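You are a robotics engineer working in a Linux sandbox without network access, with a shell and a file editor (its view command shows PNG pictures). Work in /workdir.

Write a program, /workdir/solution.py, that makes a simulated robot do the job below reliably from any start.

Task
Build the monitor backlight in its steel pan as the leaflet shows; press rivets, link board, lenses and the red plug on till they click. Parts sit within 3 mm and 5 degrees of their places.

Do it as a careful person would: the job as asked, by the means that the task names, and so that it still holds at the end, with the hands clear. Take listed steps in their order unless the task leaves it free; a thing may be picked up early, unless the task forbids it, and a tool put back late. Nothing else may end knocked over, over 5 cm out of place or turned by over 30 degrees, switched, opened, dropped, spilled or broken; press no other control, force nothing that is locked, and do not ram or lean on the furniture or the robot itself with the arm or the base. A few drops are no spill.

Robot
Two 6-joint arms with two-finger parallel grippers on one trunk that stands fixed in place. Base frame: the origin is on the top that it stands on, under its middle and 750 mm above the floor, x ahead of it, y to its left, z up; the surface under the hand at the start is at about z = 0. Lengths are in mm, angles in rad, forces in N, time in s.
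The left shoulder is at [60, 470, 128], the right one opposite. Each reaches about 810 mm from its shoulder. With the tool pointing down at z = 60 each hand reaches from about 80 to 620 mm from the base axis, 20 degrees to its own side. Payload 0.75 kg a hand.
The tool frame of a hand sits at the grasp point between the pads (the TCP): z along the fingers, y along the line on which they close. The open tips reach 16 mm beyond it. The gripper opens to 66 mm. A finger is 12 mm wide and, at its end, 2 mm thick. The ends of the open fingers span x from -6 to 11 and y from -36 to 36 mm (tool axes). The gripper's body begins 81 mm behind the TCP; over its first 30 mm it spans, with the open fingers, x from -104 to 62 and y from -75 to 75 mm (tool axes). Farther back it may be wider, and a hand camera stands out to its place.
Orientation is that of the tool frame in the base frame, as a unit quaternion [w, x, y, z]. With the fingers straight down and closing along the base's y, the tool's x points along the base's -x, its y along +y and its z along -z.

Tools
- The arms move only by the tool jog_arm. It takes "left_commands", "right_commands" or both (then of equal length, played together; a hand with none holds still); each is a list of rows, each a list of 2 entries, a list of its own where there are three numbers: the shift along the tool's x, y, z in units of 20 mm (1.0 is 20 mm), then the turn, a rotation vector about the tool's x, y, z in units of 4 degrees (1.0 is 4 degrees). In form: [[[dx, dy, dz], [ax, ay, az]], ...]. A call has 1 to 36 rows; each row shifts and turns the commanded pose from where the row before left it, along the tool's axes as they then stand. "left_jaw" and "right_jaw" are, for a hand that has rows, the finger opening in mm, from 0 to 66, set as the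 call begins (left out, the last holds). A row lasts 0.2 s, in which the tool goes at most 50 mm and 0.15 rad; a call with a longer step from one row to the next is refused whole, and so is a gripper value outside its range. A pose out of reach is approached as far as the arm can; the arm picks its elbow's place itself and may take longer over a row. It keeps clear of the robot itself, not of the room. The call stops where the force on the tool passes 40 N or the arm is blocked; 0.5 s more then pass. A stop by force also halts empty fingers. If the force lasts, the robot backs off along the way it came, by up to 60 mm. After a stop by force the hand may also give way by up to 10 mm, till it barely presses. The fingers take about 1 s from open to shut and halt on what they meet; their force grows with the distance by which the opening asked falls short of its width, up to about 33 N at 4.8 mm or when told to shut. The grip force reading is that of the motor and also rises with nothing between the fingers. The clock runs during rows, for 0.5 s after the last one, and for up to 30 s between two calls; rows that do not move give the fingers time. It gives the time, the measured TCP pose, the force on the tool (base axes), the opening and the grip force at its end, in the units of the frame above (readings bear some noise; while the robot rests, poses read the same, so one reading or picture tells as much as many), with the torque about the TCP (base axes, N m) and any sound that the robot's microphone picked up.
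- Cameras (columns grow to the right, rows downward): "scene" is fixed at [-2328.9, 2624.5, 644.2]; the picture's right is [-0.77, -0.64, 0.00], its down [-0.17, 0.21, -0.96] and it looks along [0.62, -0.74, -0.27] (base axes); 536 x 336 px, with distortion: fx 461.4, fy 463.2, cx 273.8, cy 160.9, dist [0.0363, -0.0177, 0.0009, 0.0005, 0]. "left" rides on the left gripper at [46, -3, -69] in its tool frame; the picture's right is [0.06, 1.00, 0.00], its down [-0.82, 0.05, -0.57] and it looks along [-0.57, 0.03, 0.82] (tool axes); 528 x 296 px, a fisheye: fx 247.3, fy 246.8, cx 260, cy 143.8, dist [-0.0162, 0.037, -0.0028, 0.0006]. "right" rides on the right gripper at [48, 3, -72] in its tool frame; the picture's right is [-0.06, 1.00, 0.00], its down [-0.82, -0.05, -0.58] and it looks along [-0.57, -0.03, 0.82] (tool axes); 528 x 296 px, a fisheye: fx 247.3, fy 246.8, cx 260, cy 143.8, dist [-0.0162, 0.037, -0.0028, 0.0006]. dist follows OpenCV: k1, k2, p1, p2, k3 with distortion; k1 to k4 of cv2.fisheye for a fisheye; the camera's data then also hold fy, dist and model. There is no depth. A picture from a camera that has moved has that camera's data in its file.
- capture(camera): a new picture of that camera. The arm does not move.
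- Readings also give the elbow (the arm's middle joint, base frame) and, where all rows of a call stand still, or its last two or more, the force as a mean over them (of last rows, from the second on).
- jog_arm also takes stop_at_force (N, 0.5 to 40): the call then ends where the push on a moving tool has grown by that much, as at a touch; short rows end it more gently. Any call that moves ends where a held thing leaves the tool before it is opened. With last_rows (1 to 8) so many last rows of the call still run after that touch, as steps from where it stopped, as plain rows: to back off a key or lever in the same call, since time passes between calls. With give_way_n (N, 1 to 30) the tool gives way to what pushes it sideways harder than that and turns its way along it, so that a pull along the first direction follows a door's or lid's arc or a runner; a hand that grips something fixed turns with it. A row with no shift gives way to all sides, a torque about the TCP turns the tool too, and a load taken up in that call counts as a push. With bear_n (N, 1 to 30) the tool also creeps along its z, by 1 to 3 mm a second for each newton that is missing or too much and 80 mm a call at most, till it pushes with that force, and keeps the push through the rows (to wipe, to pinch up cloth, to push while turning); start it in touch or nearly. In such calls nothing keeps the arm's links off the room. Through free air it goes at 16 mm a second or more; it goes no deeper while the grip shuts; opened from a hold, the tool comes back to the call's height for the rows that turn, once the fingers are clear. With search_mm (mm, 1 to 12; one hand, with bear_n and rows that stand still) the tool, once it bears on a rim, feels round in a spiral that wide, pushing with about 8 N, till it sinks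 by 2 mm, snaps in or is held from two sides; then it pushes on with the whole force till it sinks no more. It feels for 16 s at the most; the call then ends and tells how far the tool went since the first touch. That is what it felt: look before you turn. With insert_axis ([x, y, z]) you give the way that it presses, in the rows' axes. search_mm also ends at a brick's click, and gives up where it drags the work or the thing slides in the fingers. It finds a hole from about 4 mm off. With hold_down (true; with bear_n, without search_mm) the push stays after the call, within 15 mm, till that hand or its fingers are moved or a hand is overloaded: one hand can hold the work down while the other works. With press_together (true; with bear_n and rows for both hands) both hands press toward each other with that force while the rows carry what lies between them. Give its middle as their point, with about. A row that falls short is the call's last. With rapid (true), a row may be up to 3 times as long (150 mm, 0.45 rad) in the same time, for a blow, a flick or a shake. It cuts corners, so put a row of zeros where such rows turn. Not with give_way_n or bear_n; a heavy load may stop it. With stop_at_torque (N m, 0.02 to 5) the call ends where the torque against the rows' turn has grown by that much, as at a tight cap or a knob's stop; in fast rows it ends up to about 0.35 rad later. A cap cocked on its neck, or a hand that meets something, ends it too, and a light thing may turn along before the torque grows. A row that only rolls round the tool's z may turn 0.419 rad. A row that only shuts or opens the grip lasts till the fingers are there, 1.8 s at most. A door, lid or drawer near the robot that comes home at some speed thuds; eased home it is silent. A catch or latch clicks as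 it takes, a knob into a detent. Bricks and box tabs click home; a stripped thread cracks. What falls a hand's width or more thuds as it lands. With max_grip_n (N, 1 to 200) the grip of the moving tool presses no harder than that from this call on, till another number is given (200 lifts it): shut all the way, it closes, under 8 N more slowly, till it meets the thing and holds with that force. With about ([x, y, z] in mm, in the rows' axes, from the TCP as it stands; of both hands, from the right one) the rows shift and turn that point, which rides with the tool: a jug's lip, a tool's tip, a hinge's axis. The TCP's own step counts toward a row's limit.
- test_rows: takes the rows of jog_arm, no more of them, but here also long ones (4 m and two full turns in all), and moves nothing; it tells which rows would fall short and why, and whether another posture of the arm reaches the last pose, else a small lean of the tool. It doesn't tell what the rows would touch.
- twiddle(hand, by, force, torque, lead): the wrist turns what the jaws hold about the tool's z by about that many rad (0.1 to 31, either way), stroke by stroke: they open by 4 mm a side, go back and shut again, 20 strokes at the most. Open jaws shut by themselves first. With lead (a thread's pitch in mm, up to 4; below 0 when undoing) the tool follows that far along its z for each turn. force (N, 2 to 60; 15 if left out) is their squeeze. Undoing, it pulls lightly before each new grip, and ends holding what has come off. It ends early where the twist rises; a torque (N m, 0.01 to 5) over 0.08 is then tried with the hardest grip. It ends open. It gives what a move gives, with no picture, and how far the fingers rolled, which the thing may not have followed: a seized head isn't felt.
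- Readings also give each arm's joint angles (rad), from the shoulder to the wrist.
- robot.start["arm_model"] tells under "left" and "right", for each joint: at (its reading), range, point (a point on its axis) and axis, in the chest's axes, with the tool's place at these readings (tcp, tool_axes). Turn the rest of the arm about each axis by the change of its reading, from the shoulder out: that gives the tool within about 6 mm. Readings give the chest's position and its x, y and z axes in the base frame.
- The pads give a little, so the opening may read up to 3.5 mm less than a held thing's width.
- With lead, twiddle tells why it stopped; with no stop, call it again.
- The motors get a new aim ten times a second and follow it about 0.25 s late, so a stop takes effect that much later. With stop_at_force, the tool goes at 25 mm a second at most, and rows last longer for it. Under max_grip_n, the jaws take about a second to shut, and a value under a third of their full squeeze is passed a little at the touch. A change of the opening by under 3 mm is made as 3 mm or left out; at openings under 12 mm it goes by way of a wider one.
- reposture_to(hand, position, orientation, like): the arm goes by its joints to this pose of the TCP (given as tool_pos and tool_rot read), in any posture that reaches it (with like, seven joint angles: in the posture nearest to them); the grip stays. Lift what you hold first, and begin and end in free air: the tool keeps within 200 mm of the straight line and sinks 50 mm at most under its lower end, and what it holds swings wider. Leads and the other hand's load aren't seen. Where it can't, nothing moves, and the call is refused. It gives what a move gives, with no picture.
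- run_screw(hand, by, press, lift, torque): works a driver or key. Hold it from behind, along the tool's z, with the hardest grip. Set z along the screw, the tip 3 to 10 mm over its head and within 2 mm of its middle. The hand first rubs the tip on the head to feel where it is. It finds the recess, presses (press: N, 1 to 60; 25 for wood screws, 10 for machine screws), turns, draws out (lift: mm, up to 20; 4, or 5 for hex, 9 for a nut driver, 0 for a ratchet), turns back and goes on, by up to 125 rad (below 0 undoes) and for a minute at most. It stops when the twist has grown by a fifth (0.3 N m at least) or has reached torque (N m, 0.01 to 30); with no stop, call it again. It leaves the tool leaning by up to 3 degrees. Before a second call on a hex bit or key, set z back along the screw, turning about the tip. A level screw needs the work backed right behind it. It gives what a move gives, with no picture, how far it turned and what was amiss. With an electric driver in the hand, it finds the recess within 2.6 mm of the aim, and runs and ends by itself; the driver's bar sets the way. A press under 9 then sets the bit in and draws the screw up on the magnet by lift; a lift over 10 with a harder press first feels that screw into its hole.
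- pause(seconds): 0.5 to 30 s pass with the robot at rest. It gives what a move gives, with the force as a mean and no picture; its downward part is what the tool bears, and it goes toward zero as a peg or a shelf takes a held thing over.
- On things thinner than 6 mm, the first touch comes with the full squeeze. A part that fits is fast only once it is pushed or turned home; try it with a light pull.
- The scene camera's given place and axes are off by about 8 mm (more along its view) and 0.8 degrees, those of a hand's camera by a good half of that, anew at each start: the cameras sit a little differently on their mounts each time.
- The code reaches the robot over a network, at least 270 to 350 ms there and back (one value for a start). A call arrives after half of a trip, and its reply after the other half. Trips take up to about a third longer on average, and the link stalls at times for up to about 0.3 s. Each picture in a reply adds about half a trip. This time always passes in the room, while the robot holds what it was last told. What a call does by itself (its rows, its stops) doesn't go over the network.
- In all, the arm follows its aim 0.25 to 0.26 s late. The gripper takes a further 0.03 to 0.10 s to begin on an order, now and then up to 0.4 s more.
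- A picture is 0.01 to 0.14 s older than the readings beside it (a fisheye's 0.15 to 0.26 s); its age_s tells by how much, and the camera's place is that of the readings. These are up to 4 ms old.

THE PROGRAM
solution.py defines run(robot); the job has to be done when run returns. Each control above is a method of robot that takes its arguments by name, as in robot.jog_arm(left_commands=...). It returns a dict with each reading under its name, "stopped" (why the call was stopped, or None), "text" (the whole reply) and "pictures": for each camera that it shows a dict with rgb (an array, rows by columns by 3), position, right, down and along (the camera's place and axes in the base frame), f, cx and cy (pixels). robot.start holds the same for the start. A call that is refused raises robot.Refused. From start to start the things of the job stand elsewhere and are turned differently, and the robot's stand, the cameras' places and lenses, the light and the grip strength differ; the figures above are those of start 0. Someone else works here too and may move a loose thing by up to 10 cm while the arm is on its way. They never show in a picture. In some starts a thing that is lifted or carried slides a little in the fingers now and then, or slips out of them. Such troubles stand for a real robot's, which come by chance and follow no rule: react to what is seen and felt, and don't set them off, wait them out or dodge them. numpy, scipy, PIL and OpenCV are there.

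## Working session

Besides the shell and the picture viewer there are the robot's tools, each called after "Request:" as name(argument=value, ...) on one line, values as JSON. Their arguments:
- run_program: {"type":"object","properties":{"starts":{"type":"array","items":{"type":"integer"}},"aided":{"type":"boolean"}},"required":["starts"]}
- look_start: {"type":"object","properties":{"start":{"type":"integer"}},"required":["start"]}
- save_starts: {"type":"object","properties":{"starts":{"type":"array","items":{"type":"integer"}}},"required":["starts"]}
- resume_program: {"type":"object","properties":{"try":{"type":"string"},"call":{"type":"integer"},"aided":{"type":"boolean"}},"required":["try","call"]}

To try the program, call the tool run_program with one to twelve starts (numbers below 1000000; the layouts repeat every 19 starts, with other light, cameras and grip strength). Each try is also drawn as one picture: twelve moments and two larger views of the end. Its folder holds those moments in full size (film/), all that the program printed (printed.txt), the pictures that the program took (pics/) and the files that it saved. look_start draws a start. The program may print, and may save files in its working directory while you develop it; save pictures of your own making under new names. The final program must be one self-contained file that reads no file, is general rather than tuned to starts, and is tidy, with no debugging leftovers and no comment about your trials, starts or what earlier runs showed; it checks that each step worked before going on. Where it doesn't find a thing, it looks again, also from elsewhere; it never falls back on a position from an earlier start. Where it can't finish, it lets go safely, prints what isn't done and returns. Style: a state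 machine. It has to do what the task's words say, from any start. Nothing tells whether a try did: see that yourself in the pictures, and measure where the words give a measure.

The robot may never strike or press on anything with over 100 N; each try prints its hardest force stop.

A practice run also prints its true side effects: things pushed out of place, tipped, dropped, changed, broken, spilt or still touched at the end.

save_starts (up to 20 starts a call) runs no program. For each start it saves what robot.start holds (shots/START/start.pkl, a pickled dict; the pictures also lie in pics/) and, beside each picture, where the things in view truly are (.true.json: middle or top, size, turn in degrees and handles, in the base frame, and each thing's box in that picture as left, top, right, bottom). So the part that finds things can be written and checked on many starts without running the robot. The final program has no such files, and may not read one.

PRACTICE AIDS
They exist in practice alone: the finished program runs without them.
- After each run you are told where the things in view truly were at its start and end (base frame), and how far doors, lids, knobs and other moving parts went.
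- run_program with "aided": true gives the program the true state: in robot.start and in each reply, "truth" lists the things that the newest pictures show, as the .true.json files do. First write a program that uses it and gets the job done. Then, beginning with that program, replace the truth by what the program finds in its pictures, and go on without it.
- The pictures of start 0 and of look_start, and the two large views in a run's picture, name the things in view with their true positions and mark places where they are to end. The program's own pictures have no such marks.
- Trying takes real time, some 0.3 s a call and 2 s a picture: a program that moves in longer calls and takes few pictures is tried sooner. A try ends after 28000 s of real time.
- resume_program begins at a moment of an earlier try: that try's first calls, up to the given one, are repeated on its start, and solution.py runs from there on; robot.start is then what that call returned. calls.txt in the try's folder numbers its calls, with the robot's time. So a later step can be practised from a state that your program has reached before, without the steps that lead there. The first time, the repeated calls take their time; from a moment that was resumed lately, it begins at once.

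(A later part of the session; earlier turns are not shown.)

```bash
cd /workdir; cat src/k_job.py
```

```text
from j_work import *
# ---------------------------------------------------------------- the job


class State(Enum):
    CALIBRATE = auto()      # find the kit, and each arm's errors
    SURVEY = auto()         # look over the table for parts that are not known
    CHOOSE = auto()         # take the next seat, and a part for it or one that is in the way
    INSPECT = auto()        # look closely at that part
    GRASP = auto()
    LAY = auto()            # put it down on the board, to take it anew or to have it out of the way
    ALIGN = auto()          # hold it over its seat and measure both
    FIT = auto()            # feel it into its seat and push it home
    CHECK = auto()          # see that it has stayed there
    PRESS = auto()          # push it home with the fingertips
    AUDIT = auto()          # look over the whole build
    RECOVER = auto()        # after a move that was stopped or a part that slipped
    GIVE_UP = auto()
    FINISH = auto()


# How often a state may come up on the way to one seat.
PATIENCE = {State.CALIBRATE: 3, State.SURVEY: 6, State.CHOOSE: 24, State.INSPECT: 24, State.ALIGN: 14,
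            State.RECOVER: 10}
TAPS, ROUNDS, PRESSES, AUDITS = 5, 3, 2, 3
SWAY = np.array([(np.cos(a), np.sin(a), 0) for a in np.arange(13) * np.pi / 4] + [(0, 0, 0)])


class Job:
    def __init__(self, robot):
        self.cell = Cell(robot)
        self.seats = list_seats(self.cell.pan)
        self.seat = self.part = self.move = self.cord = None
        self.arm, self.pictures = self.cell.arms[0], []
        self.visits = dict.fromkeys(State, 0)
        self.rounds = self.presses = self.audits = 0
        self.quiet = 0              # the clicks that were heard before the present part

    def run(self, state=State.CALIBRATE):
        while state:
            self.visits[state] += 1
            if self.visits[state] > PATIENCE.get(state, np.inf):
                state = State.GIVE_UP
            try:
                state = getattr(self, state.name.lower())()
            except Interrupted as reason:
                print(f"{state.name.capitalize()} was interrupted: {reason}")
                state = {State.GIVE_UP: State.FINISH, State.FINISH: None}.get(state, State.RECOVER)
        undone = [seat.kind.name for seat in self.seats if not seat.part]
        print(f"Not done: {', '.join(undone)}." if undone else "The backlight is built.")

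    @property
    def clicked(self):
        return self.cell.link.clicks > self.quiet

    def shun(self):
        """Has the present part taken in another way next time."""
        if self.move and self.move.part is self.part:
            self.part.shunned.append((self.move.arm.side, self.move.pick))

    def calibrate(self):
        cell, self.pictures = self.cell, []
        for arm in cell.arms[::-1]:
            cell.park(arm)
        for arm in cell.arms:
            pictures = cell.calibrate(arm, 15 + 25 * (self.visits[State.CALIBRATE] - 1))
            cell.park(arm)
            if not pictures:
                return State.CALIBRATE
            self.pictures += pictures
        cell.floor = Ground([(KIT, np.eye(4))] + surroundings(cell.arms))
        return State.SURVEY

    def survey(self):
        cell, again = self.cell, self.visits[State.SURVEY] - 1
        spots = np.array(OVERVIEWS + WIDER_VIEWS * (again > 0)) + 35 * SWAY[3 * again % 8, :2] * (again > 0)
        pictures, self.pictures = self.pictures + cell.overviews(spots, 25 * (again % 3) * (-1) ** again), []
        cell.take_stock(pictures)
        return State.SURVEY if not again and any(cell.missing(kind) for kind in LOOKS) else State.CHOOSE

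    def choose(self):
        cell, self.quiet, self.presses = self.cell, self.cell.link.clicks, 0
        self.seat = next((seat for seat in self.seats if not seat.part), None)
        if not self.seat:
            return State.AUDIT
        loose = [part for part in cell.parts if not part.seated]
        parts = ([part for part in loose if part.in_pan and len(part.shunned) < 4]
                 or [part for part in loose if part.kind is self.seat.kind])
        if not parts:
            return State.SURVEY
        self.part = min(parts, key=self.effort) if len(parts) > 1 else parts[0]
        return State.INSPECT

    def effort(self, part):
        if part.kind is not self.seat.kind:
            return -1.0
        move = plan_move(self.cell.arms, part, self.seat.place, self.cell.ground(part), stops=False)
        return min(move.cost if move else np.inf, 2 * REGRASP) + 2.0 * len(part.shunned)

    def inspect(self):
        cell, part, expected = self.cell, self.part, self.part.middle
        pictures = cell.close_views(part, (0, 0, 40, -40)[self.visits[State.INSPECT] % 4])
        found = Traces(pictures, cell.things(part), cell.floor).sightings(part.kind, 2, [part.place])
        found = [(merit - 0.3 * (norm(apply(place, part.kind.middle) - expected) > 8), place)
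                 for merit, place in found if merit > FOUND]
        if not found:
            cell.parts.remove(part)
            cell.refuted.append((part.kind, expected))
            return State.SURVEY
        part.place = max(found, key=lambda entry: entry[0])[1]
        if norm(part.middle - expected) > 25:
            return State.INSPECT
        if part.kind is not self.seat.kind:
            if not part.in_pan:
                return State.CHOOSE
        elif self.seat.holds(part.place) and (part.home or self.presses < PRESSES):
            return self.judge()
        self.cord = cord_near(part, pictures)
        return State.GRASP

    def grasp(self):
        cell, part, ground = self.cell, self.part, self.cell.ground(self.part)
        wanted = part.kind is self.seat.kind
        goal = self.seat.place if wanted else next(s for s in self.seats if s.kind is part.kind).drawn
        move = self.move = plan_move(cell.arms, part, goal, ground, self.cord, direct=wanted)
        if not move:
            part.shunned.append((None, np.eye(4)))
            return State.CHOOSE
        arm = self.arm = move.arm
        note("plan", arm.side, move.final, move.cost, [round(np.arctan2(t[2, 0], -t[2, 2]) / DEG) for t in (move.pick, move.target @ move.grasp)], move.opening, move.target[:3, 3])
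        cell.travel(arm, shifted(move.pick, 32 * EZ), jaw=move.opening + 10)
        arm.lower(shifted(move.pick, 23 * EZ))
        place, fit = refine(part.kind, part.place, [cell.look(arm)], cell.things(part), (1.5, 1.5, 0.2, 0.01, 0.01, 0.05))
        note("pre", fit.support, fit.count, fit.twist[:3])
        if fit.support < 0.3:
            self.shun()
            return State.INSPECT
        part.place, move.pick = place, fit.motion @ move.pick
        for _ in range(3):
            arm.lower(shifted(move.pick, -0.2 * EZ), 13, touching=True, jaw=move.opening)
            off = log6(inv(arm.tip) @ move.pick)
            note("at", arm.tip[:3, 3] - move.pick[:3, 3])
            if norm(off[:3]) < 1.8:
                arm.jaws(0)
                break
        note("grip", arm.opening, move.width)
        if abs(arm.opening - (move.width - 1.2)) > 1.5:
            self.shun()
            arm.jaws(move.opening)
            arm.rise(30)
            return State.INSPECT
        arm.load, arm.gripped, arm.hold = part, arm.opening, exp6(off * [1, 0, 1, 0, 1, 0]) @ inv(move.grasp)
        self.rounds, self.presses, self.quiet, part.home = 0, 0, cell.link.clicks, False
        return State.ALIGN if move.final else State.LAY

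    def lay(self):
        arm = self.arm
        tip = self.move.target @ inv(arm.hold)
        self.cell.travel(arm, shifted(tip, 20 * EZ))
        arm.lower(shifted(tip, 11 * EZ))
        arm.lower(shifted(tip, -0.5 * EZ), 4, touching=True)
        note("laid", arm.tip[:3, 3] - tip[:3, 3])
        self.let_go()
        return State.INSPECT

    def put_back(self):
        """Makes the place where the part was taken its target again."""
        move, arm = self.move, self.arm
        place = move.pick @ arm.hold
        sunk = self.cell.ground().gap(apply(place, self.part.kind.points), 0)
        move.final, move.target, move.release = False, shifted(place, max(-sunk, 0) * EZ), move.opening
        self.shun()
        return State.LAY

    def let_go(self):
        arm = self.arm
        arm.load.place, arm.load = arm.tip @ arm.hold, None
        arm.bear(0)
        arm.jaws(self.move.release)
        arm.rise(28)

    def align(self):
        cell, arm, seat = self.cell, self.arm, self.seat
        self.rounds += 1
        if self.rounds > ROUNDS:
            return self.put_back()
        tip = shifted(seat.like(self.move.target) @ inv(arm.hold), (seat.kind.entry + 6) * EZ)
        cell.travel(arm, shifted(tip, 9 * EZ))
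        arm.lower(tip)
        pictures = [cell.look(arm)]
        if seat.kind in (RIVET, PLUG) or self.rounds > 1:
            pictures += cell.watch(arm)
        seen = cell.see_load(arm, pictures)
        if min(seen, cell.see_seat(pictures, seat)) < 0.3:
            return State.ALIGN
        self.move.target = seat.like(self.part.place)
        tips, ground = (self.move.target @ inv(arm.hold))[None], cell.ground()
        note("hand", rate_hand(arm, ground, tips), finger_gap(ground, tips, np.array([self.move.width]), 0))
        if not np.isfinite(strain(arm, tips)[0]) or min(ground.gap(spread_out(tips, BODY_POINTS), 3)[0],
                                                        finger_gap(ground, tips, np.array([self.move.width]), 0)[0] + 1) < 0:
            return self.put_back()
        return State.FIT

    def fit(self):
        arm, kind = self.arm, self.seat.kind
        tip, search = self.move.target @ inv(arm.hold), Search(kind.capture)
        for _ in range(TAPS):
            aim = search.best()
            arm.lower(shifted(tip, (*aim, kind.engaged - 1.5)), kind.entry - kind.engaged + 4, touching=True)
            landed = arm.tip[:3, 3] - tip[:3, 3]
            note("tap", aim, landed)
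            if self.push(tip[2, 3]):
                self.let_go()
                return State.CHECK
            search.missed(landed[:2])
        return State.ALIGN

    def push(self, level):
        """Pushes the held part harder and harder while it is in its seat. Gives whether it is."""
        arm, kind = self.arm, self.seat.kind
        amiss = (self.seat.drawn - self.seat.place)[:3, 3] * (1, 1, 0) * (kind is RIVET)
        for force, sway in ((11, 0),) if kind is BAR else ((16, 0), (23, 0), (13, 2.5), (32, 0)):
            if self.clicked or kind is BAR and arm.tip[2, 3] < level + 1:
                return True
            arm.bear(force, amiss + sway * SWAY if sway else SWAY[-1:])
            note("push", force, arm.tip[:3, 3] - (self.move.target @ inv(arm.hold))[:3, 3], self.clicked)
            if arm.tip[2, 3] - level > (kind.entry + kind.engaged) / 2 and not self.clicked:
                return False
        return True

    def check(self):
        cell, part = self.cell, self.part
        part.home |= self.clicked
        part.place = self.seat.like(part.place)
        if part.kind is BAR:
            return State.INSPECT
        place, fit = refine(part.kind, part.place, [cell.look(self.arm)], cell.things(part),
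                            (0.7, 0.7, 0.7, 0.01, 0.01, 0.01))
        note("after", fit.support, fit.count, fit.twist[:3], part.home)
        if fit.support < 0.45 or not self.seat.holds(place) or not part.home and self.presses >= PRESSES:
            return State.INSPECT
        part.place = place
        return self.judge()

    def judge(self):
        """The part is seen in its seat: it is done if it is home, else it is pressed."""
        part, place = self.part, self.seat.like(self.part.place)
        if not part.home and part.kind is not BAR:
            return State.PRESS
        part.place = place @ exp6(log6(inv(place) @ part.place) * [1, 1, 0, 0, 0, 1])
        part.seated, self.seat.part = True, part
        self.visits = dict.fromkeys(State, 0)
        return State.CHOOSE

    def press(self):
        cell, part, kind = self.cell, self.part, self.part.kind
        self.presses += 1
        top = np.r_[part.place[:2, 3], self.seat.place[2, 3] + kind.points[:, 2].max()]
        headings, leans = (v.ravel() for v in np.meshgrid(np.arange(24) * np.pi / 12, np.array([0, -15, -30]) * DEG))
        rotations = pointing(headings, leans)
        tips = pose(top - 4.95 * rotations[..., 0] * (leans < 0)[:, None], rotations)
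        costs = np.array([rate_hand(arm, cell.ground(), tips) + 2 * (leans < 0) for arm in cell.arms])
        side, best = np.unravel_index(costs.argmin(), costs.shape)
        if not np.isfinite(costs[side, best]):
            return State.INSPECT
        arm, tip = cell.arms[side], tips[best]
        self.arm = arm
        cell.travel(arm, shifted(tip, 22 * EZ), jaw=7)
        arm.lower(shifted(tip, 13 * EZ))
        arm.lower(shifted(tip, (kind.engaged - 1.5) * EZ), 5, touching=True)
        note("poke", arm.tip[:3, 3] - tip[:3, 3])
        for force in (23, 32):
            if not self.clicked:
                arm.bear(force)
                note("poke", force, arm.tip[:3, 3] - tip[:3, 3], self.clicked)
        part.home = self.clicked or arm.tip[2, 3] - tip[2, 3] < 0.3 * kind.engaged
        arm.bear(0)
        arm.rise(14)
        arm.rise(16, jaw=40)
        return State.CHECK

    def audit(self):
        cell, self.audits = self.cell, self.audits + 1
        pictures = cell.overviews(((0, -60), (0, 55)))
        for seat in self.seats if self.audits <= AUDITS else ():
            part = seat.part
            views = best_views(pictures, part.middle, 2)
            place, fit = refine(part.kind, part.place, views, cell.things(part), (1, 1, 0.7, 0.01, 0.01, 0.01))
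            note("audit", part.kind.name, len(views), fit.support, fit.count, fit.twist[:3])
            if fit.support < 0.25 or not seat.holds(place):
                self.seat, self.part, seat.part, part.seated = seat, part, None, False
                return State.INSPECT
        return State.FINISH

    def recover(self):
        cell, arm, part = self.cell, self.arm, self.part
        if cell.floor is None:
            return State.CALIBRATE
        cell.link.call("pause", seconds=0.6)
        if arm.slipped:
            part.place, arm.load = dropped(part.kind, arm.tip @ arm.hold, cell.ground()), None
        elif arm.load and self.clicked:
            self.let_go()
            return State.CHECK
        for each in cell.arms:
            if each.tip[2, 3] < TRAVEL - 5:
                if not each.load:
                    each.jaws(each.opening + 5)
                each.rise(TRAVEL - each.tip[2, 3])
        if arm.load:
            return State.ALIGN if self.move.final else State.LAY
        if part not in cell.parts or part.seated:
            return State.CHOOSE
        self.shun()
        return State.INSPECT

    def give_up(self):
        if self.arm.load:
            self.put_back()
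            self.lay()
        return State.FINISH

    def finish(self):
        for arm in self.cell.arms:
            self.cell.park(arm)


def run(robot):
    Job(robot).run()
```

```bash
cd /workdir; cat src/a_math.py src/b_vision.py src/c_shapes.py
```

```text
import copy
from enum import Enum, auto

import cv2
import numpy as np
from scipy.sparse import coo_matrix
from scipy.sparse.csgraph import connected_components
from scipy.spatial import ConvexHull
from scipy.spatial.transform import Rotation

# ---------------------------------------------------------------- rigid motions

DEG = np.pi / 180
EX, EY, EZ = np.eye(3)


def unit(v):
    v = np.asarray(v, float)
    return v / (np.linalg.norm(v, axis=-1, keepdims=True) + 1e-12)


def norm(v):
    return float(np.linalg.norm(v))


def rot(vector):
    return cv2.Rodrigues(np.array(vector, float))[0]


def rotvec(matrix):
    return Rotation.from_matrix(matrix[:3, :3]).as_rotvec()


def pose(position=(0, 0, 0), rotation=None):
    rotation = np.eye(3) if rotation is None else rotation
    out = np.zeros(np.broadcast_shapes(np.shape(position)[:-1], rotation.shape[:-2]) + (4, 4))
    out[..., :3, :3], out[..., :3, 3], out[..., 3, 3] = rotation, position, 1
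    return out


def inv(frame):
    return pose(-frame[:3, :3].T @ frame[:3, 3], frame[:3, :3].T)


def apply(frame, points):
    return np.asarray(points, float) @ frame[:3, :3].T + frame[:3, 3]


def exp6(twist):
    return pose(twist[:3], rot(twist[3:]))


def log6(frame):
    return np.r_[frame[:3, 3], rotvec(frame)]


def shifted(frame, offset):
    return pose(frame[..., :3, 3] + offset, frame[..., :3, :3])


def wrap(angle, period=2 * np.pi):
    return (angle + period / 2) % period - period / 2


def about(axis, angle):
    """Rotations about the x (0), y (1) or z (2) axis."""
    a, b = (axis + 1) % 3, (axis + 2) % 3
    out = np.zeros(np.shape(angle) + (3, 3))
    out[..., axis, axis] = 1
    out[..., a, a] = out[..., b, b] = np.cos(angle)
    out[..., b, a] = np.sin(angle)
    out[..., a, b] = -out[..., b, a]
    return out


def turned(axis, angle):
    return pose(rotation=about(axis, angle))


def pointing(heading, lean=0.0):
    """A tool that points down, turned about the vertical, then leaning so that its camera looks steeper."""
    return about(2, heading) @ np.diag([-1.0, 1, -1]) @ about(1, lean)


def spread_out(frames, points):
    """The points as each of several frames carries them."""
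    return points @ np.swapaxes(frames[..., :3, :3], -1, -2) + frames[..., None, :3, 3]


def line(start, end, step=30.0):
    """Poses on the straight way from one pose to another, without the first."""
    shift, turn = end[:3, 3] - start[:3, 3], rotvec(inv(start) @ end)
    count = int(np.ceil(max(norm(shift) / step, norm(turn) / 0.12) - 1e-6))
    return [pose(start[:3, 3] + shift * k / count, start[:3, :3] @ rot(turn * k / count)) for k in range(1, count + 1)]


def note(*words):
    print("   ", *(round(float(w), 2) if isinstance(w, (float, np.floating)) else w for w in words))
from a_math import *
# ---------------------------------------------------------------- seeing: solids, rays, edges

# Typical colour of a lit surface (red, green, blue) and how much its brightness may vary.
PAINTS = {
    "any": (130, 120, 110, 0.9), "table": (180, 172, 168, 0.25), "board": (62, 61, 67, 0.2),
    "steel": (150, 154, 160, 0.3), "cream": (228, 215, 198, 0.2), "white": (238, 226, 214, 0.15),
    "brass": (190, 150, 75, 0.4), "yellow": (235, 190, 90, 0.2), "hole": (35, 33, 33, 0.7),
    "pink": (215, 148, 155, 0.25), "green": (52, 112, 50, 0.3), "red": (195, 52, 42, 0.25),
    "lens": (155, 168, 176, 0.25), "black": (30, 29, 28, 0.35), "finger": (32, 30, 27, 0.35),
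    "line": (190, 188, 188, 0.3),
}
PAINT_NAMES = list(PAINTS)
TO_YUV = np.array([[0.33, 0.42, 0.25], [0.6, -0.6, 0.0], [0.3, 0.3, -0.6]])
PAINT_YUV = np.array([TO_YUV @ p[:3] for p in PAINTS.values()])
PAINT_SPREAD = np.array([p[3] for p in PAINTS.values()])


class Solid:
    """A convex body. Faces that meet at a shallow angle count as one smooth surface."""

    def __init__(self, points, paint, tracked=True):
        self.points, self.paint = np.array(points, float), PAINT_NAMES.index(paint)
        hull = ConvexHull(self.points)
        key = np.round(hull.equations * [300, 300, 300, 20] + 0.137).astype(int)
        _, first, plane_of = np.unique(key, axis=0, return_index=True, return_inverse=True)
        self.planes, plane_of = hull.equations[first], plane_of.ravel()
        self.edges = np.array([[*np.delete(tri, k), plane_of[i], plane_of[j]]
                               for i, tri in enumerate(hull.simplices)
                               for k, j in enumerate(hull.neighbors[i])
                               if i < j and plane_of[i] != plane_of[j]])
        a, b = self.edges[:, 2], self.edges[:, 3]
        self.sharp = np.sum(self.planes[a, :3] * self.planes[b, :3], 1) < 0.8
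        links = coo_matrix((np.ones((~self.sharp).sum()), (a[~self.sharp], b[~self.sharp])),
                           shape=(len(first),) * 2)
        self.surface = connected_components(links, directed=False)[1]
        self.centre = (self.points.min(0) + self.points.max(0)) / 2
        self.radius = np.linalg.norm(self.points - self.centre, axis=1).max()
        self.tracked = tracked

    def distance(self, points):
        """About how far outside of it the points are."""
        return (points @ self.planes[:, :3].T + self.planes[:, 3]).max(-1)


def box(xs, ys, zs, paint, tracked=True):
    return Solid([(x, y, z) for x in xs for y in ys for z in zs], paint, tracked)


def lathe(x, y, outline, paint, tracked=True, sides=20):
    """An upright body of revolution; outline lists (radius, height)."""
    turn = (np.arange(sides) + 0.5) * 2 * np.pi / sides
    grow = 1 + (np.pi / sides) ** 2 / 3
    return Solid([(x + grow * r * np.cos(t), y + grow * r * np.sin(t), z) for r, z in outline for t in turn],
                 paint, tracked)


def peg(x, y, radius, low, high, paint, tracked=True):
    return lathe(x, y, [(radius, low), (radius, high)], paint, tracked)


class Picture:
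    """A fisheye picture; frame is the camera's pose in the frame that things are given in."""

    def __init__(self, data):
        self.focal = np.array([data["f"], data.get("fy", data["f"])], float)
        self.centre = np.array([data["cx"], data["cy"]], float)
        self.dist = np.array(data["dist"], float)[:4]
        self.rgb = np.array(data["rgb"], np.float32)
        self.yuv = self.rgb @ TO_YUV.T.astype(np.float32)
        self.size = np.array(self.rgb.shape[1::-1])
        self.frame = np.eye(4)
        self.own = []           # (solids, pose in the camera) of the fingers and what they hold
        self.hiding = []        # (solids, pose) of the other hand
        self.blur = 1.0

    def tint(self, factors):
        self.rgb = self.rgb * np.float32(factors)
        self.yuv = self.rgb @ TO_YUV.T.astype(np.float32)

    def bend(self, angle):
        t, k = angle * angle, self.dist
        return angle * (1 + t * (k[0] + t * (k[1] + t * (k[2] + t * k[3]))))

    def project(self, points):
        local = apply(inv(self.frame), points)
        off = np.hypot(local[..., 0], local[..., 1]) + 1e-9
        angle = np.minimum(np.arctan2(off, local[..., 2]), 1.6)
        return local[..., :2] * (self.bend(angle) / off)[..., None] * self.focal + self.centre

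    def rays(self, pixels):
        flat = (np.asarray(pixels, float) - self.centre) / self.focal
        off = np.hypot(flat[..., 0], flat[..., 1]) + 1e-9
        table = np.linspace(0, 1.6, 400)
        angle = np.interp(off, self.bend(table), table)
        local = np.concatenate([flat * (np.sin(angle) / off)[..., None], np.cos(angle)[..., None]], -1)
        return local @ self.frame[:3, :3].T

    def on_level(self, pixels, height):
        """Where these pixels' rays meet a level plane."""
        rays, eye = self.rays(pixels), self.frame[:3, 3]
        return eye + rays * ((height - eye[2]) / np.minimum(rays[..., 2], -1e-3))[..., None]

    def inside(self, pixels, margin=2.0):
        return (np.all((pixels > margin) & (pixels < self.size - 1 - margin), -1)
                & (np.linalg.norm(pixels - self.centre, axis=-1) < 1.08 * self.focal[0] - margin))

    def sample(self, pixels, image=None):
        pixels = np.asarray(pixels, np.float32)
        return cv2.remap(self.yuv if image is None else image, pixels[..., 0], pixels[..., 1],
                         cv2.INTER_LINEAR, borderMode=cv2.BORDER_REPLICATE)

    def grid(self, step):
        """Evenly spread pixels, rows by columns."""
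        return np.stack(np.meshgrid(*(np.arange(step // 2, n, step) for n in self.size)), -1).astype(float)

    def balance(self, things):
        """Takes out the camera's brightness and colour cast, by the board and the table."""
        pixels = self.grid(9).reshape(-1, 2)
        pixels = pixels[self.inside(pixels)]
        near, _, paint, up = cast(self.frame[:3, 3], self.rays(pixels), things + self.riders())
        seen, ratios = self.sample(pixels[None], self.rgb)[0], []
        for name, share in (("board", 1), ("table", 3)):
            mine = (paint == PAINT_NAMES.index(name)) & (up > 0.9) & (near > 1 / 450)
            ratios.append((np.array(PAINTS[name][:3]) / (seen[mine] + 1))[::share])
        ratios = np.vstack(ratios)
        if len(ratios) < 30:
            return None
        level = ratios.mean(1, keepdims=True)
        factors = np.median(ratios / level, 0) * np.median(level)
        self.tint(factors)
        return factors

    def riders(self):
        return [(solids, self.frame @ place) for solids, place in self.own] + self.hiding


def cast(eye, rays, things):
    """For each ray the nearest surface: 1/distance, a number for the surface, its paint, its normal's z."""
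    rays = np.ascontiguousarray(rays, np.float32)
    near = np.zeros(len(rays), np.float32)
    label, paint, up = np.zeros(len(rays), int), np.zeros(len(rays), int), np.ones(len(rays))
    for number, (solids, place) in enumerate(things):
        origin = apply(inv(place), eye)
        local = (place[:3, :3].T.astype(np.float32) @ rays.T)
        for count, solid in enumerate(solids):
            to = solid.centre - origin
            reach = to @ to - solid.radius ** 2
            some = (np.flatnonzero(to.astype(np.float32) @ local > np.sqrt(reach)) if reach > 0
                    else np.arange(len(rays)))
            height = solid.planes[:, :3] @ origin + solid.planes[:, 3]
            front = height > 0
            if not len(some) or not front.any():
                continue
            slopes = (-solid.planes[:, :3] / np.where(np.abs(height) < 1e-6, -1e-6, height)[:, None])
            part = local[:, some]
            entries = slopes[front].astype(np.float32) @ part
            entry = entries.min(0)
            hit = (entry > near[some]) & (entry >= (slopes[~front].astype(np.float32) @ part).max(0))
            plane = np.flatnonzero(front)[entries[:, hit].argmin(0)]
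            some = some[hit]
            near[some], paint[some] = entry[hit], solid.paint
            label[some] = (number + 1) * 100000 + count * 100 + solid.surface[plane] % 100
            up[some] = solid.planes[plane, :3] @ place[2, :3]
    return near, label, paint, up


def edge_points(picture, things, spacing):
    """Points along the sharp edges and outlines of the things, with the edges' directions."""
    eye, found = picture.frame[:3, 3], []
    for number, (solids, place) in enumerate(things):
        origin = apply(inv(place), eye)
        for count, solid in enumerate(solids):
            if solid.tracked:
                front = solid.planes[:, :3] @ origin + solid.planes[:, 3] > 0
                a, b = front[solid.edges[:, 2]], front[solid.edges[:, 3]]
                ends = solid.edges[(a != b) | (a & solid.sharp), :2]
                found.append(np.c_[apply(place, solid.points[ends]).reshape(-1, 6), ends,
                                   np.full((len(ends), 2), (number, count))])
    found = np.vstack(found)
    start, step = found[:, :3], found[:, 3:6] - found[:, :3]
    length = np.linalg.norm(step, axis=1)
    foot = np.clip(np.sum((eye - start) * step, 1) / length ** 2, 0, 1)
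    share = length * picture.focal[0] / np.linalg.norm(start + foot[:, None] * step - eye, axis=1) / spacing
    share = np.minimum(share, 70)
    total = np.r_[0, np.cumsum(share)]
    marks = np.arange(0.5, total[-1])
    edge = np.searchsorted(total, marks) - 1
    along = (marks - total[edge]) / share[edge]
    return start[edge] + along[:, None] * step[edge], unit(step[edge]), np.c_[found[edge, 6:], along]


class Profiles:
    """Short lines across the expected edges, each with how well the picture fits at every shift."""
    HALF, FINE, RUNS = 4, 3, 6

    def __init__(self, picture, moving, fixed, reach, spacing, most, coarse=1):
        eye, things = picture.frame[:3, 3], list(moving) + list(fixed) + picture.riders()
        points, directions, source = edge_points(picture, moving, spacing)
        pixels = picture.project(points)
        tangent = picture.project(points + 0.2 * directions) - pixels
        distance = np.linalg.norm(points - eye, axis=1)
        keep = np.flatnonzero(picture.inside(pixels, self.HALF * coarse)
                              & (np.linalg.norm(tangent, axis=1) * distance > 0.04 * picture.focal[0]))
        near = cast(eye, unit(points[keep] - eye), things)[0]
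        keep = keep[near * (distance[keep] - 0.6) < 1]
        keep = keep[np.linspace(0, len(keep) - 1, min(most, len(keep))).astype(int)]
        self.picture, self.points, self.pixels, self.source = picture, points[keep], pixels[keep], source[keep]
        tangent = unit(tangent[keep])
        self.normals = tangent[:, ::-1] * [1, -1]
        self.shifts = np.arange(-2 * reach, 2 * reach + 1) * 0.5 * coarse
        self.cost = np.zeros((0, len(self.shifts)))
        if len(keep):
            self.compare(things, tangent, reach, coarse)

    def compare(self, things, tangent, reach, coarse):
        picture, count, half = self.picture, len(self.points), self.HALF
        fine = (np.arange(-(half + 2) * self.FINE, (half + 2) * self.FINE) + 0.5) / self.FINE
        lines = self.pixels[:, None] + coarse * fine[:, None] * self.normals[:, None]
        _, label, paint, up = (v.reshape(count, -1) for v in
                               cast(picture.frame[:3, 3], picture.rays(lines).reshape(-1, 3), things))
        run = np.c_[np.zeros(count, int), np.cumsum(label[:, 1:] != label[:, :-1], 1)]
        member = np.minimum(run, self.RUNS - 1)[..., None] == np.arange(self.RUNS)
        blur = picture.blur if coarse == 1 else np.hypot(picture.blur / coarse, 0.6)
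        kernel = np.exp(-0.5 * ((np.arange(-half, half + 1)[:, None] - fine) / blur) ** 2)
        mix = (kernel / kernel.sum(1, keepdims=True)) @ member
        rows, first = np.arange(count)[:, None], member.argmax(1)
        paint, side = paint[rows, first], np.clip(1 - up[rows, first], 0, 1) * (paint[rows, first] > 0)
        colour = PAINT_YUV[paint] * (1 - 0.4 * side)[..., None]
        spread = PAINT_SPREAD[paint] + 0.25 * side
        image = picture.yuv if coarse == 1 else cv2.GaussianBlur(picture.yuv, (0, 0), 0.6 * coarse)
        steps = np.arange(-2 * (half + reach), 2 * (half + reach) + 1) * 0.5 * coarse
        lines = self.pixels[:, None] + steps[:, None] * self.normals[:, None]
        seen = sum(picture.sample(lines + k * coarse * tangent[:, None], image) for k in (-1, 0, 1)) / 3
        window = np.arange(len(self.shifts)) + 2 * np.arange(2 * half + 1)[:, None]
        level = np.maximum(seen[:, window[:, 2 * reach], 0].mean(1), 20)
        slope = np.linspace(-1, 1, 2 * half + 1)
        misfit = 0
        for channel in range(3):
            mean = (mix @ colour[..., channel, None])
            own = spread * np.abs(colour[..., channel]) + (4 + 0.07 * colour[..., 0] if channel else 3)
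            tint = (mix @ colour[..., 0, None]) * (0.1 if channel else 0)
            noise = (1.2 + 0.012 * level)[:, None, None] ** 2
            cover = ((mix * own[:, None] ** 2) @ mix.transpose(0, 2, 1) + 0.1 * mean * mean.transpose(0, 2, 1)
                     + tint * tint.transpose(0, 2, 1) + noise * (np.eye(len(slope)) + np.outer(slope, slope)))
            miss = seen[:, window, channel] - mean
            misfit = misfit + np.sum(miss * np.linalg.solve(cover, miss), 1)
        self.misfit = misfit
        self.cost = 5.0 * np.log1p(misfit / 12)
        self.cost -= self.cost.min(1, keepdims=True)

    def measure(self, expected, leeway):
        """Each line's edge position near the expected one, and how much it is to be trusted."""
        shifts, rows = self.shifts, np.arange(len(self.cost))
        pull = self.cost + 0.5 * ((shifts - expected[:, None]) / leeway) ** 2
        best = np.clip(pull.argmin(1), 1, len(shifts) - 2)
        for _ in range(2):
            best = np.clip(best + np.stack([self.cost[rows, best + k] for k in (-1, 0, 1)]).argmin(0) - 1,
                           1, len(shifts) - 2)
        a, b, c = (self.misfit[rows, best + k] for k in (-1, 0, 1))
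        step, bend = shifts[1] - shifts[0], np.maximum(a - 2 * b + c, 1e-6)
        found = shifts[best] + step * np.clip(0.5 * (a - c) / bend, -1, 1)
        variance = step ** 2 * ((12 + b) / (5 * bend) + 0.2)
        weight = 1 / variance / (1 + (found - expected) ** 2 / (leeway ** 2 + variance)) ** 2
        return found, weight * (b <= np.minimum(a, c)) / (1 + 0.3 * self.cost[rows, best] + (b / 120) ** 2)


class Fit:
    """Moves things rigidly till their edges lie on those in the pictures.

    The motion is a twist in the frame pivot; sigma says how far each part of it may be expected to go.
    Results: motion (to be applied from the left), spread (of the twist) and support (0 to 1).
    """

    def __init__(self, pictures, moving, fixed, pivot, sigma, stages, spacing=3.0, most=500):
        twist, prior = np.zeros(6), np.diag(1 / np.array(sigma, float) ** 2)
        self.support, self.count, information = 0.0, 0, prior
        for coarse, reach in stages:
            motion = pivot @ exp6(twist) @ inv(pivot)
            placed = [(solids, motion @ place) for solids, place in moving]
            self.lines = [Profiles(p, placed, fixed, reach, spacing * coarse, most, coarse) for p in pictures]
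            self.lines = [lines for lines in self.lines if len(lines.points)]
            if not self.lines:
                break
            slopes = [self.slopes(lines, pivot, twist) for lines in self.lines]
            joined, change = np.vstack(slopes), np.zeros(6)
            for leeway in np.geomspace(0.6 * reach, 0.45, 3 + reach) * coarse:
                found, weight = np.hstack([lines.measure(s @ change, leeway) for lines, s in zip(self.lines, slopes)])
                weight = weight / (1 + len(weight) / 100)
                information = joined.T @ (joined * weight[:, None]) + prior
                change = np.linalg.solve(information, joined.T @ (weight * found) - prior @ twist)
            twist = twist + change
            self.found, self.weight, self.miss = found, weight, found - joined @ change
            self.count = len(found)
            self.support = float(np.mean((np.abs(self.miss) < 0.8 * coarse)
                                         & (weight * (1 + len(weight) / 100) * coarse ** 2 > 0.8)))
        self.twist, self.motion = twist, pivot @ exp6(twist) @ inv(pivot)
        self.cover = np.linalg.inv(information)
        self.spread = np.sqrt(np.diag(self.cover))

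    @staticmethod
    def slopes(lines, pivot, twist):
        local = apply(inv(pivot @ exp6(twist)), lines.points)
        steps = np.array([0.05] * 3 + [5e-4] * 3)
        return np.stack([np.sum((lines.picture.project(apply(pivot @ exp6(twist + d), local)) - lines.pixels)
                                * lines.normals, 1) for d in np.diag(steps)], 1) / steps
from b_vision import *
# ---------------------------------------------------------------- shapes (mm)
# The kit's frame has its origin on the table under the pan's middle, x away from the robot, y to its left.

BOARD_TOP, BOARD_X, BOARD_Y = 7.0, 160.0, 320.0
RIB_X, RIB_TOP, BAR_LEVEL = 34.0, 13.8, 15.0
PIN_Y, BOSS_Y, BLADE_Y = 70.0, -88.0, 92.0
LED_YS = (46.0, -6.0, -58.0)
REST_YS, REST_TOP = (185.0, 250.0), 15.0
RIVET_HOLDERS, PLUG_HOLDER, HOLDER_TOP = ((-20.0, -250.0), (-20.0, -200.0)), (122.1, 0.0), 15.7


def kit_shape():
    """What is fixed: table, board, the pan's jig and the holders."""
    top = BOARD_TOP
    solids = [box((-330, 600), (-600, 700), (-5, 0), "table", False),
              box((-BOARD_X, BOARD_X), (-BOARD_Y, BOARD_Y), (0, top), "board"),
              peg(140, -300, 6, top - 0.1, top + 0.2, "line"),
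              box((113.1, 131.1), (-12.8, 12.8), (top, HOLDER_TOP), "pink"),
              box((119.4, 124.8), (-6.5, 6.5), (HOLDER_TOP - 0.1, HOLDER_TOP + 0.02), "hole")]
    for x, y in RIVET_HOLDERS:
        solids += [box((x - 8.8, x + 8.8), (y - 8.8, y + 8.8), (top, HOLDER_TOP), "pink"),
                   box((x - 2.4, x + 2.4), (y - 2.4, y + 2.4), (HOLDER_TOP - 0.1, HOLDER_TOP + 0.02), "hole")]
    for s in (-1, 1):
        solids += [box((s * 68.9, s * 80.7), (-91.9, 91.9), (top, 15.6), "cream"),
                   box((-50.9, 50.9), (s * 115.9, s * 127.6), (top, 15.6), "cream"),
                   box((s * 152.5, s * 153.4), (-312, 312), (top - 0.1, top + 0.02), "line"),
                   box((-152, 152), (s * 312.5, s * 313.4), (top - 0.1, top + 0.02), "line")]
        solids += [box((s * 46, s * 54), (y - 15, y + 15), (top, REST_TOP), "pink") for y in REST_YS]
    return solids


def pan_shape():
    """The pan, which has a millimetre of play in its jig."""
    top, floor, rim = BOARD_TOP, 10.5, 18.3
    solids = [box((-67, 67), (-114, 114), (top, floor), "steel", False),
              peg(0, BLADE_Y, 3.9, floor, 18.2, "cream"), peg(0, BLADE_Y, 1.6, 18.2, 23.8, "cream"),
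              box((-5.65, 5.65), (-90, -50), (floor - 0.1, floor + 0.02), "white"),
              box((54.2, 65.6), (59.3, 80.6), (floor, 25.6), "black")]
    for s in (-1, 1):
        for heights, tracked in (((floor, rim), True), ((top, floor), False)):
            solids += [box((s * 65.85, s * 68), (-115, 115), heights, "steel", tracked),
                       box((-68, 68), (s * 112.85, s * 115), heights, "steel", tracked)]
        x = s * RIB_X
        solids += [box((x - 5.5, x + 5.5), (-83, 99.4), (floor, RIB_TOP), "steel"),
                   peg(x, BOSS_Y, 5.5, floor, RIB_TOP, "steel"),
                   peg(x, BOSS_Y, 1.9, RIB_TOP - 0.1, RIB_TOP + 0.02, "hole"),
                   peg(x, PIN_Y, 1.7, RIB_TOP, 21.3, "steel")]
    return solids


def bar_shape():
    """Origin under its middle, y toward the brass blade."""
    solids = [box((-9.2, 9.2), (-100, 100), (0, 3), "white"),
              box((-2.9, 2.9), (BLADE_Y - 1.1, BLADE_Y + 1.1), (3, 8.5), "brass")]
    solids += [peg(0, y, 2.1, 2.9, 3.02, "hole") for y in (PIN_Y, BOSS_Y)]
    for y in LED_YS:
        solids += [peg(0, y, 3.85, 3, 5.1, "white"), box((-1.6, 1.6), (y - 1.6, y + 1.6), (6, 6.12), "yellow")]
    return solids


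def rivet_shape():
    """Origin under the head, z up through it."""
    return [peg(0, 0, 5.8, 0, 9, "black"), lathe(0, 0, [(1.6, -7), (2.2, -6), (2.2, 0)], "black")]


def link_shape():
    """Origin under the middle of the green board, x along it, z toward the plug's socket."""
    solids = [box((-44, 44), (-8, 8), (0, 1.9), "green"), box((-9.1, 9.1), (-5.4, 5.4), (1.9, 9.8), "cream"),
              box((-6.5, 6.5), (-2.7, 2.7), (9.7, 9.82), "hole"), peg(0, 0, 4.7, -6.9, 0, "cream")]
    return solids + [box((x - 6.1, x + 6.1), (-4.5, 4.5), (-7, 0), "cream") for x in (-RIB_X, RIB_X)]


def lens_shape():
    """Origin in the middle of its flat side, which has the hole; z toward the dome."""
    return [lathe(0, 0, [(8.4, 0), (8.4, 7.3), (7.9, 8.0), (6.5, 9.0), (3.5, 10)], "lens"),
            peg(0, 0, 4.15, -0.02, 0.1, "lens")]


def plug_shape():
    """Origin where the nose leaves the body, z away from the nose, x toward the cord."""
    return [box((-8.9, 8.9), (-5.5, 5.5), (0, 12.7), "red"), box((-6.1, 6.1), (-2.1, 2.1), (-6.8, 0), "cream")]


def finger_shape():
    """The finger on the +y side, shut. Origin between the fingers' ends, axes those of the tool."""
    def block(profile, ys):
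        return [(x, y, z) for x, z in profile for y in ys]
    waist = block(((12.8, -40), (-19.2, -40)), (3.93, 19.4))
    return [Solid(block(((4.95, 0), (-4.95, 0)), (-0.05, 1.6)) + waist, "finger"),
            Solid(waist + block(((19, -56), (-31, -71)), (5, 24)), "finger", False),
            Solid(block(((18, -54), (24, -58), (26, -64), (24, -72), (16, -100), (-30, -100), (-31, -71)), (5, 27)),
                  "finger", False),
            Solid(block(((14, -73), (-28, -73), (14, -110), (-28, -110)), (7, 42)), "finger", False)]


KIT, FINGER = kit_shape(), finger_shape()
OTHER_FINGER = [Solid(s.points * [1, -1, 1], "finger", s.tracked) for s in FINGER]


def fingers(opening):
    return [(FINGER, pose((0, opening / 2, 0))), (OTHER_FINGER, pose((0, -opening / 2, 0)))]
```

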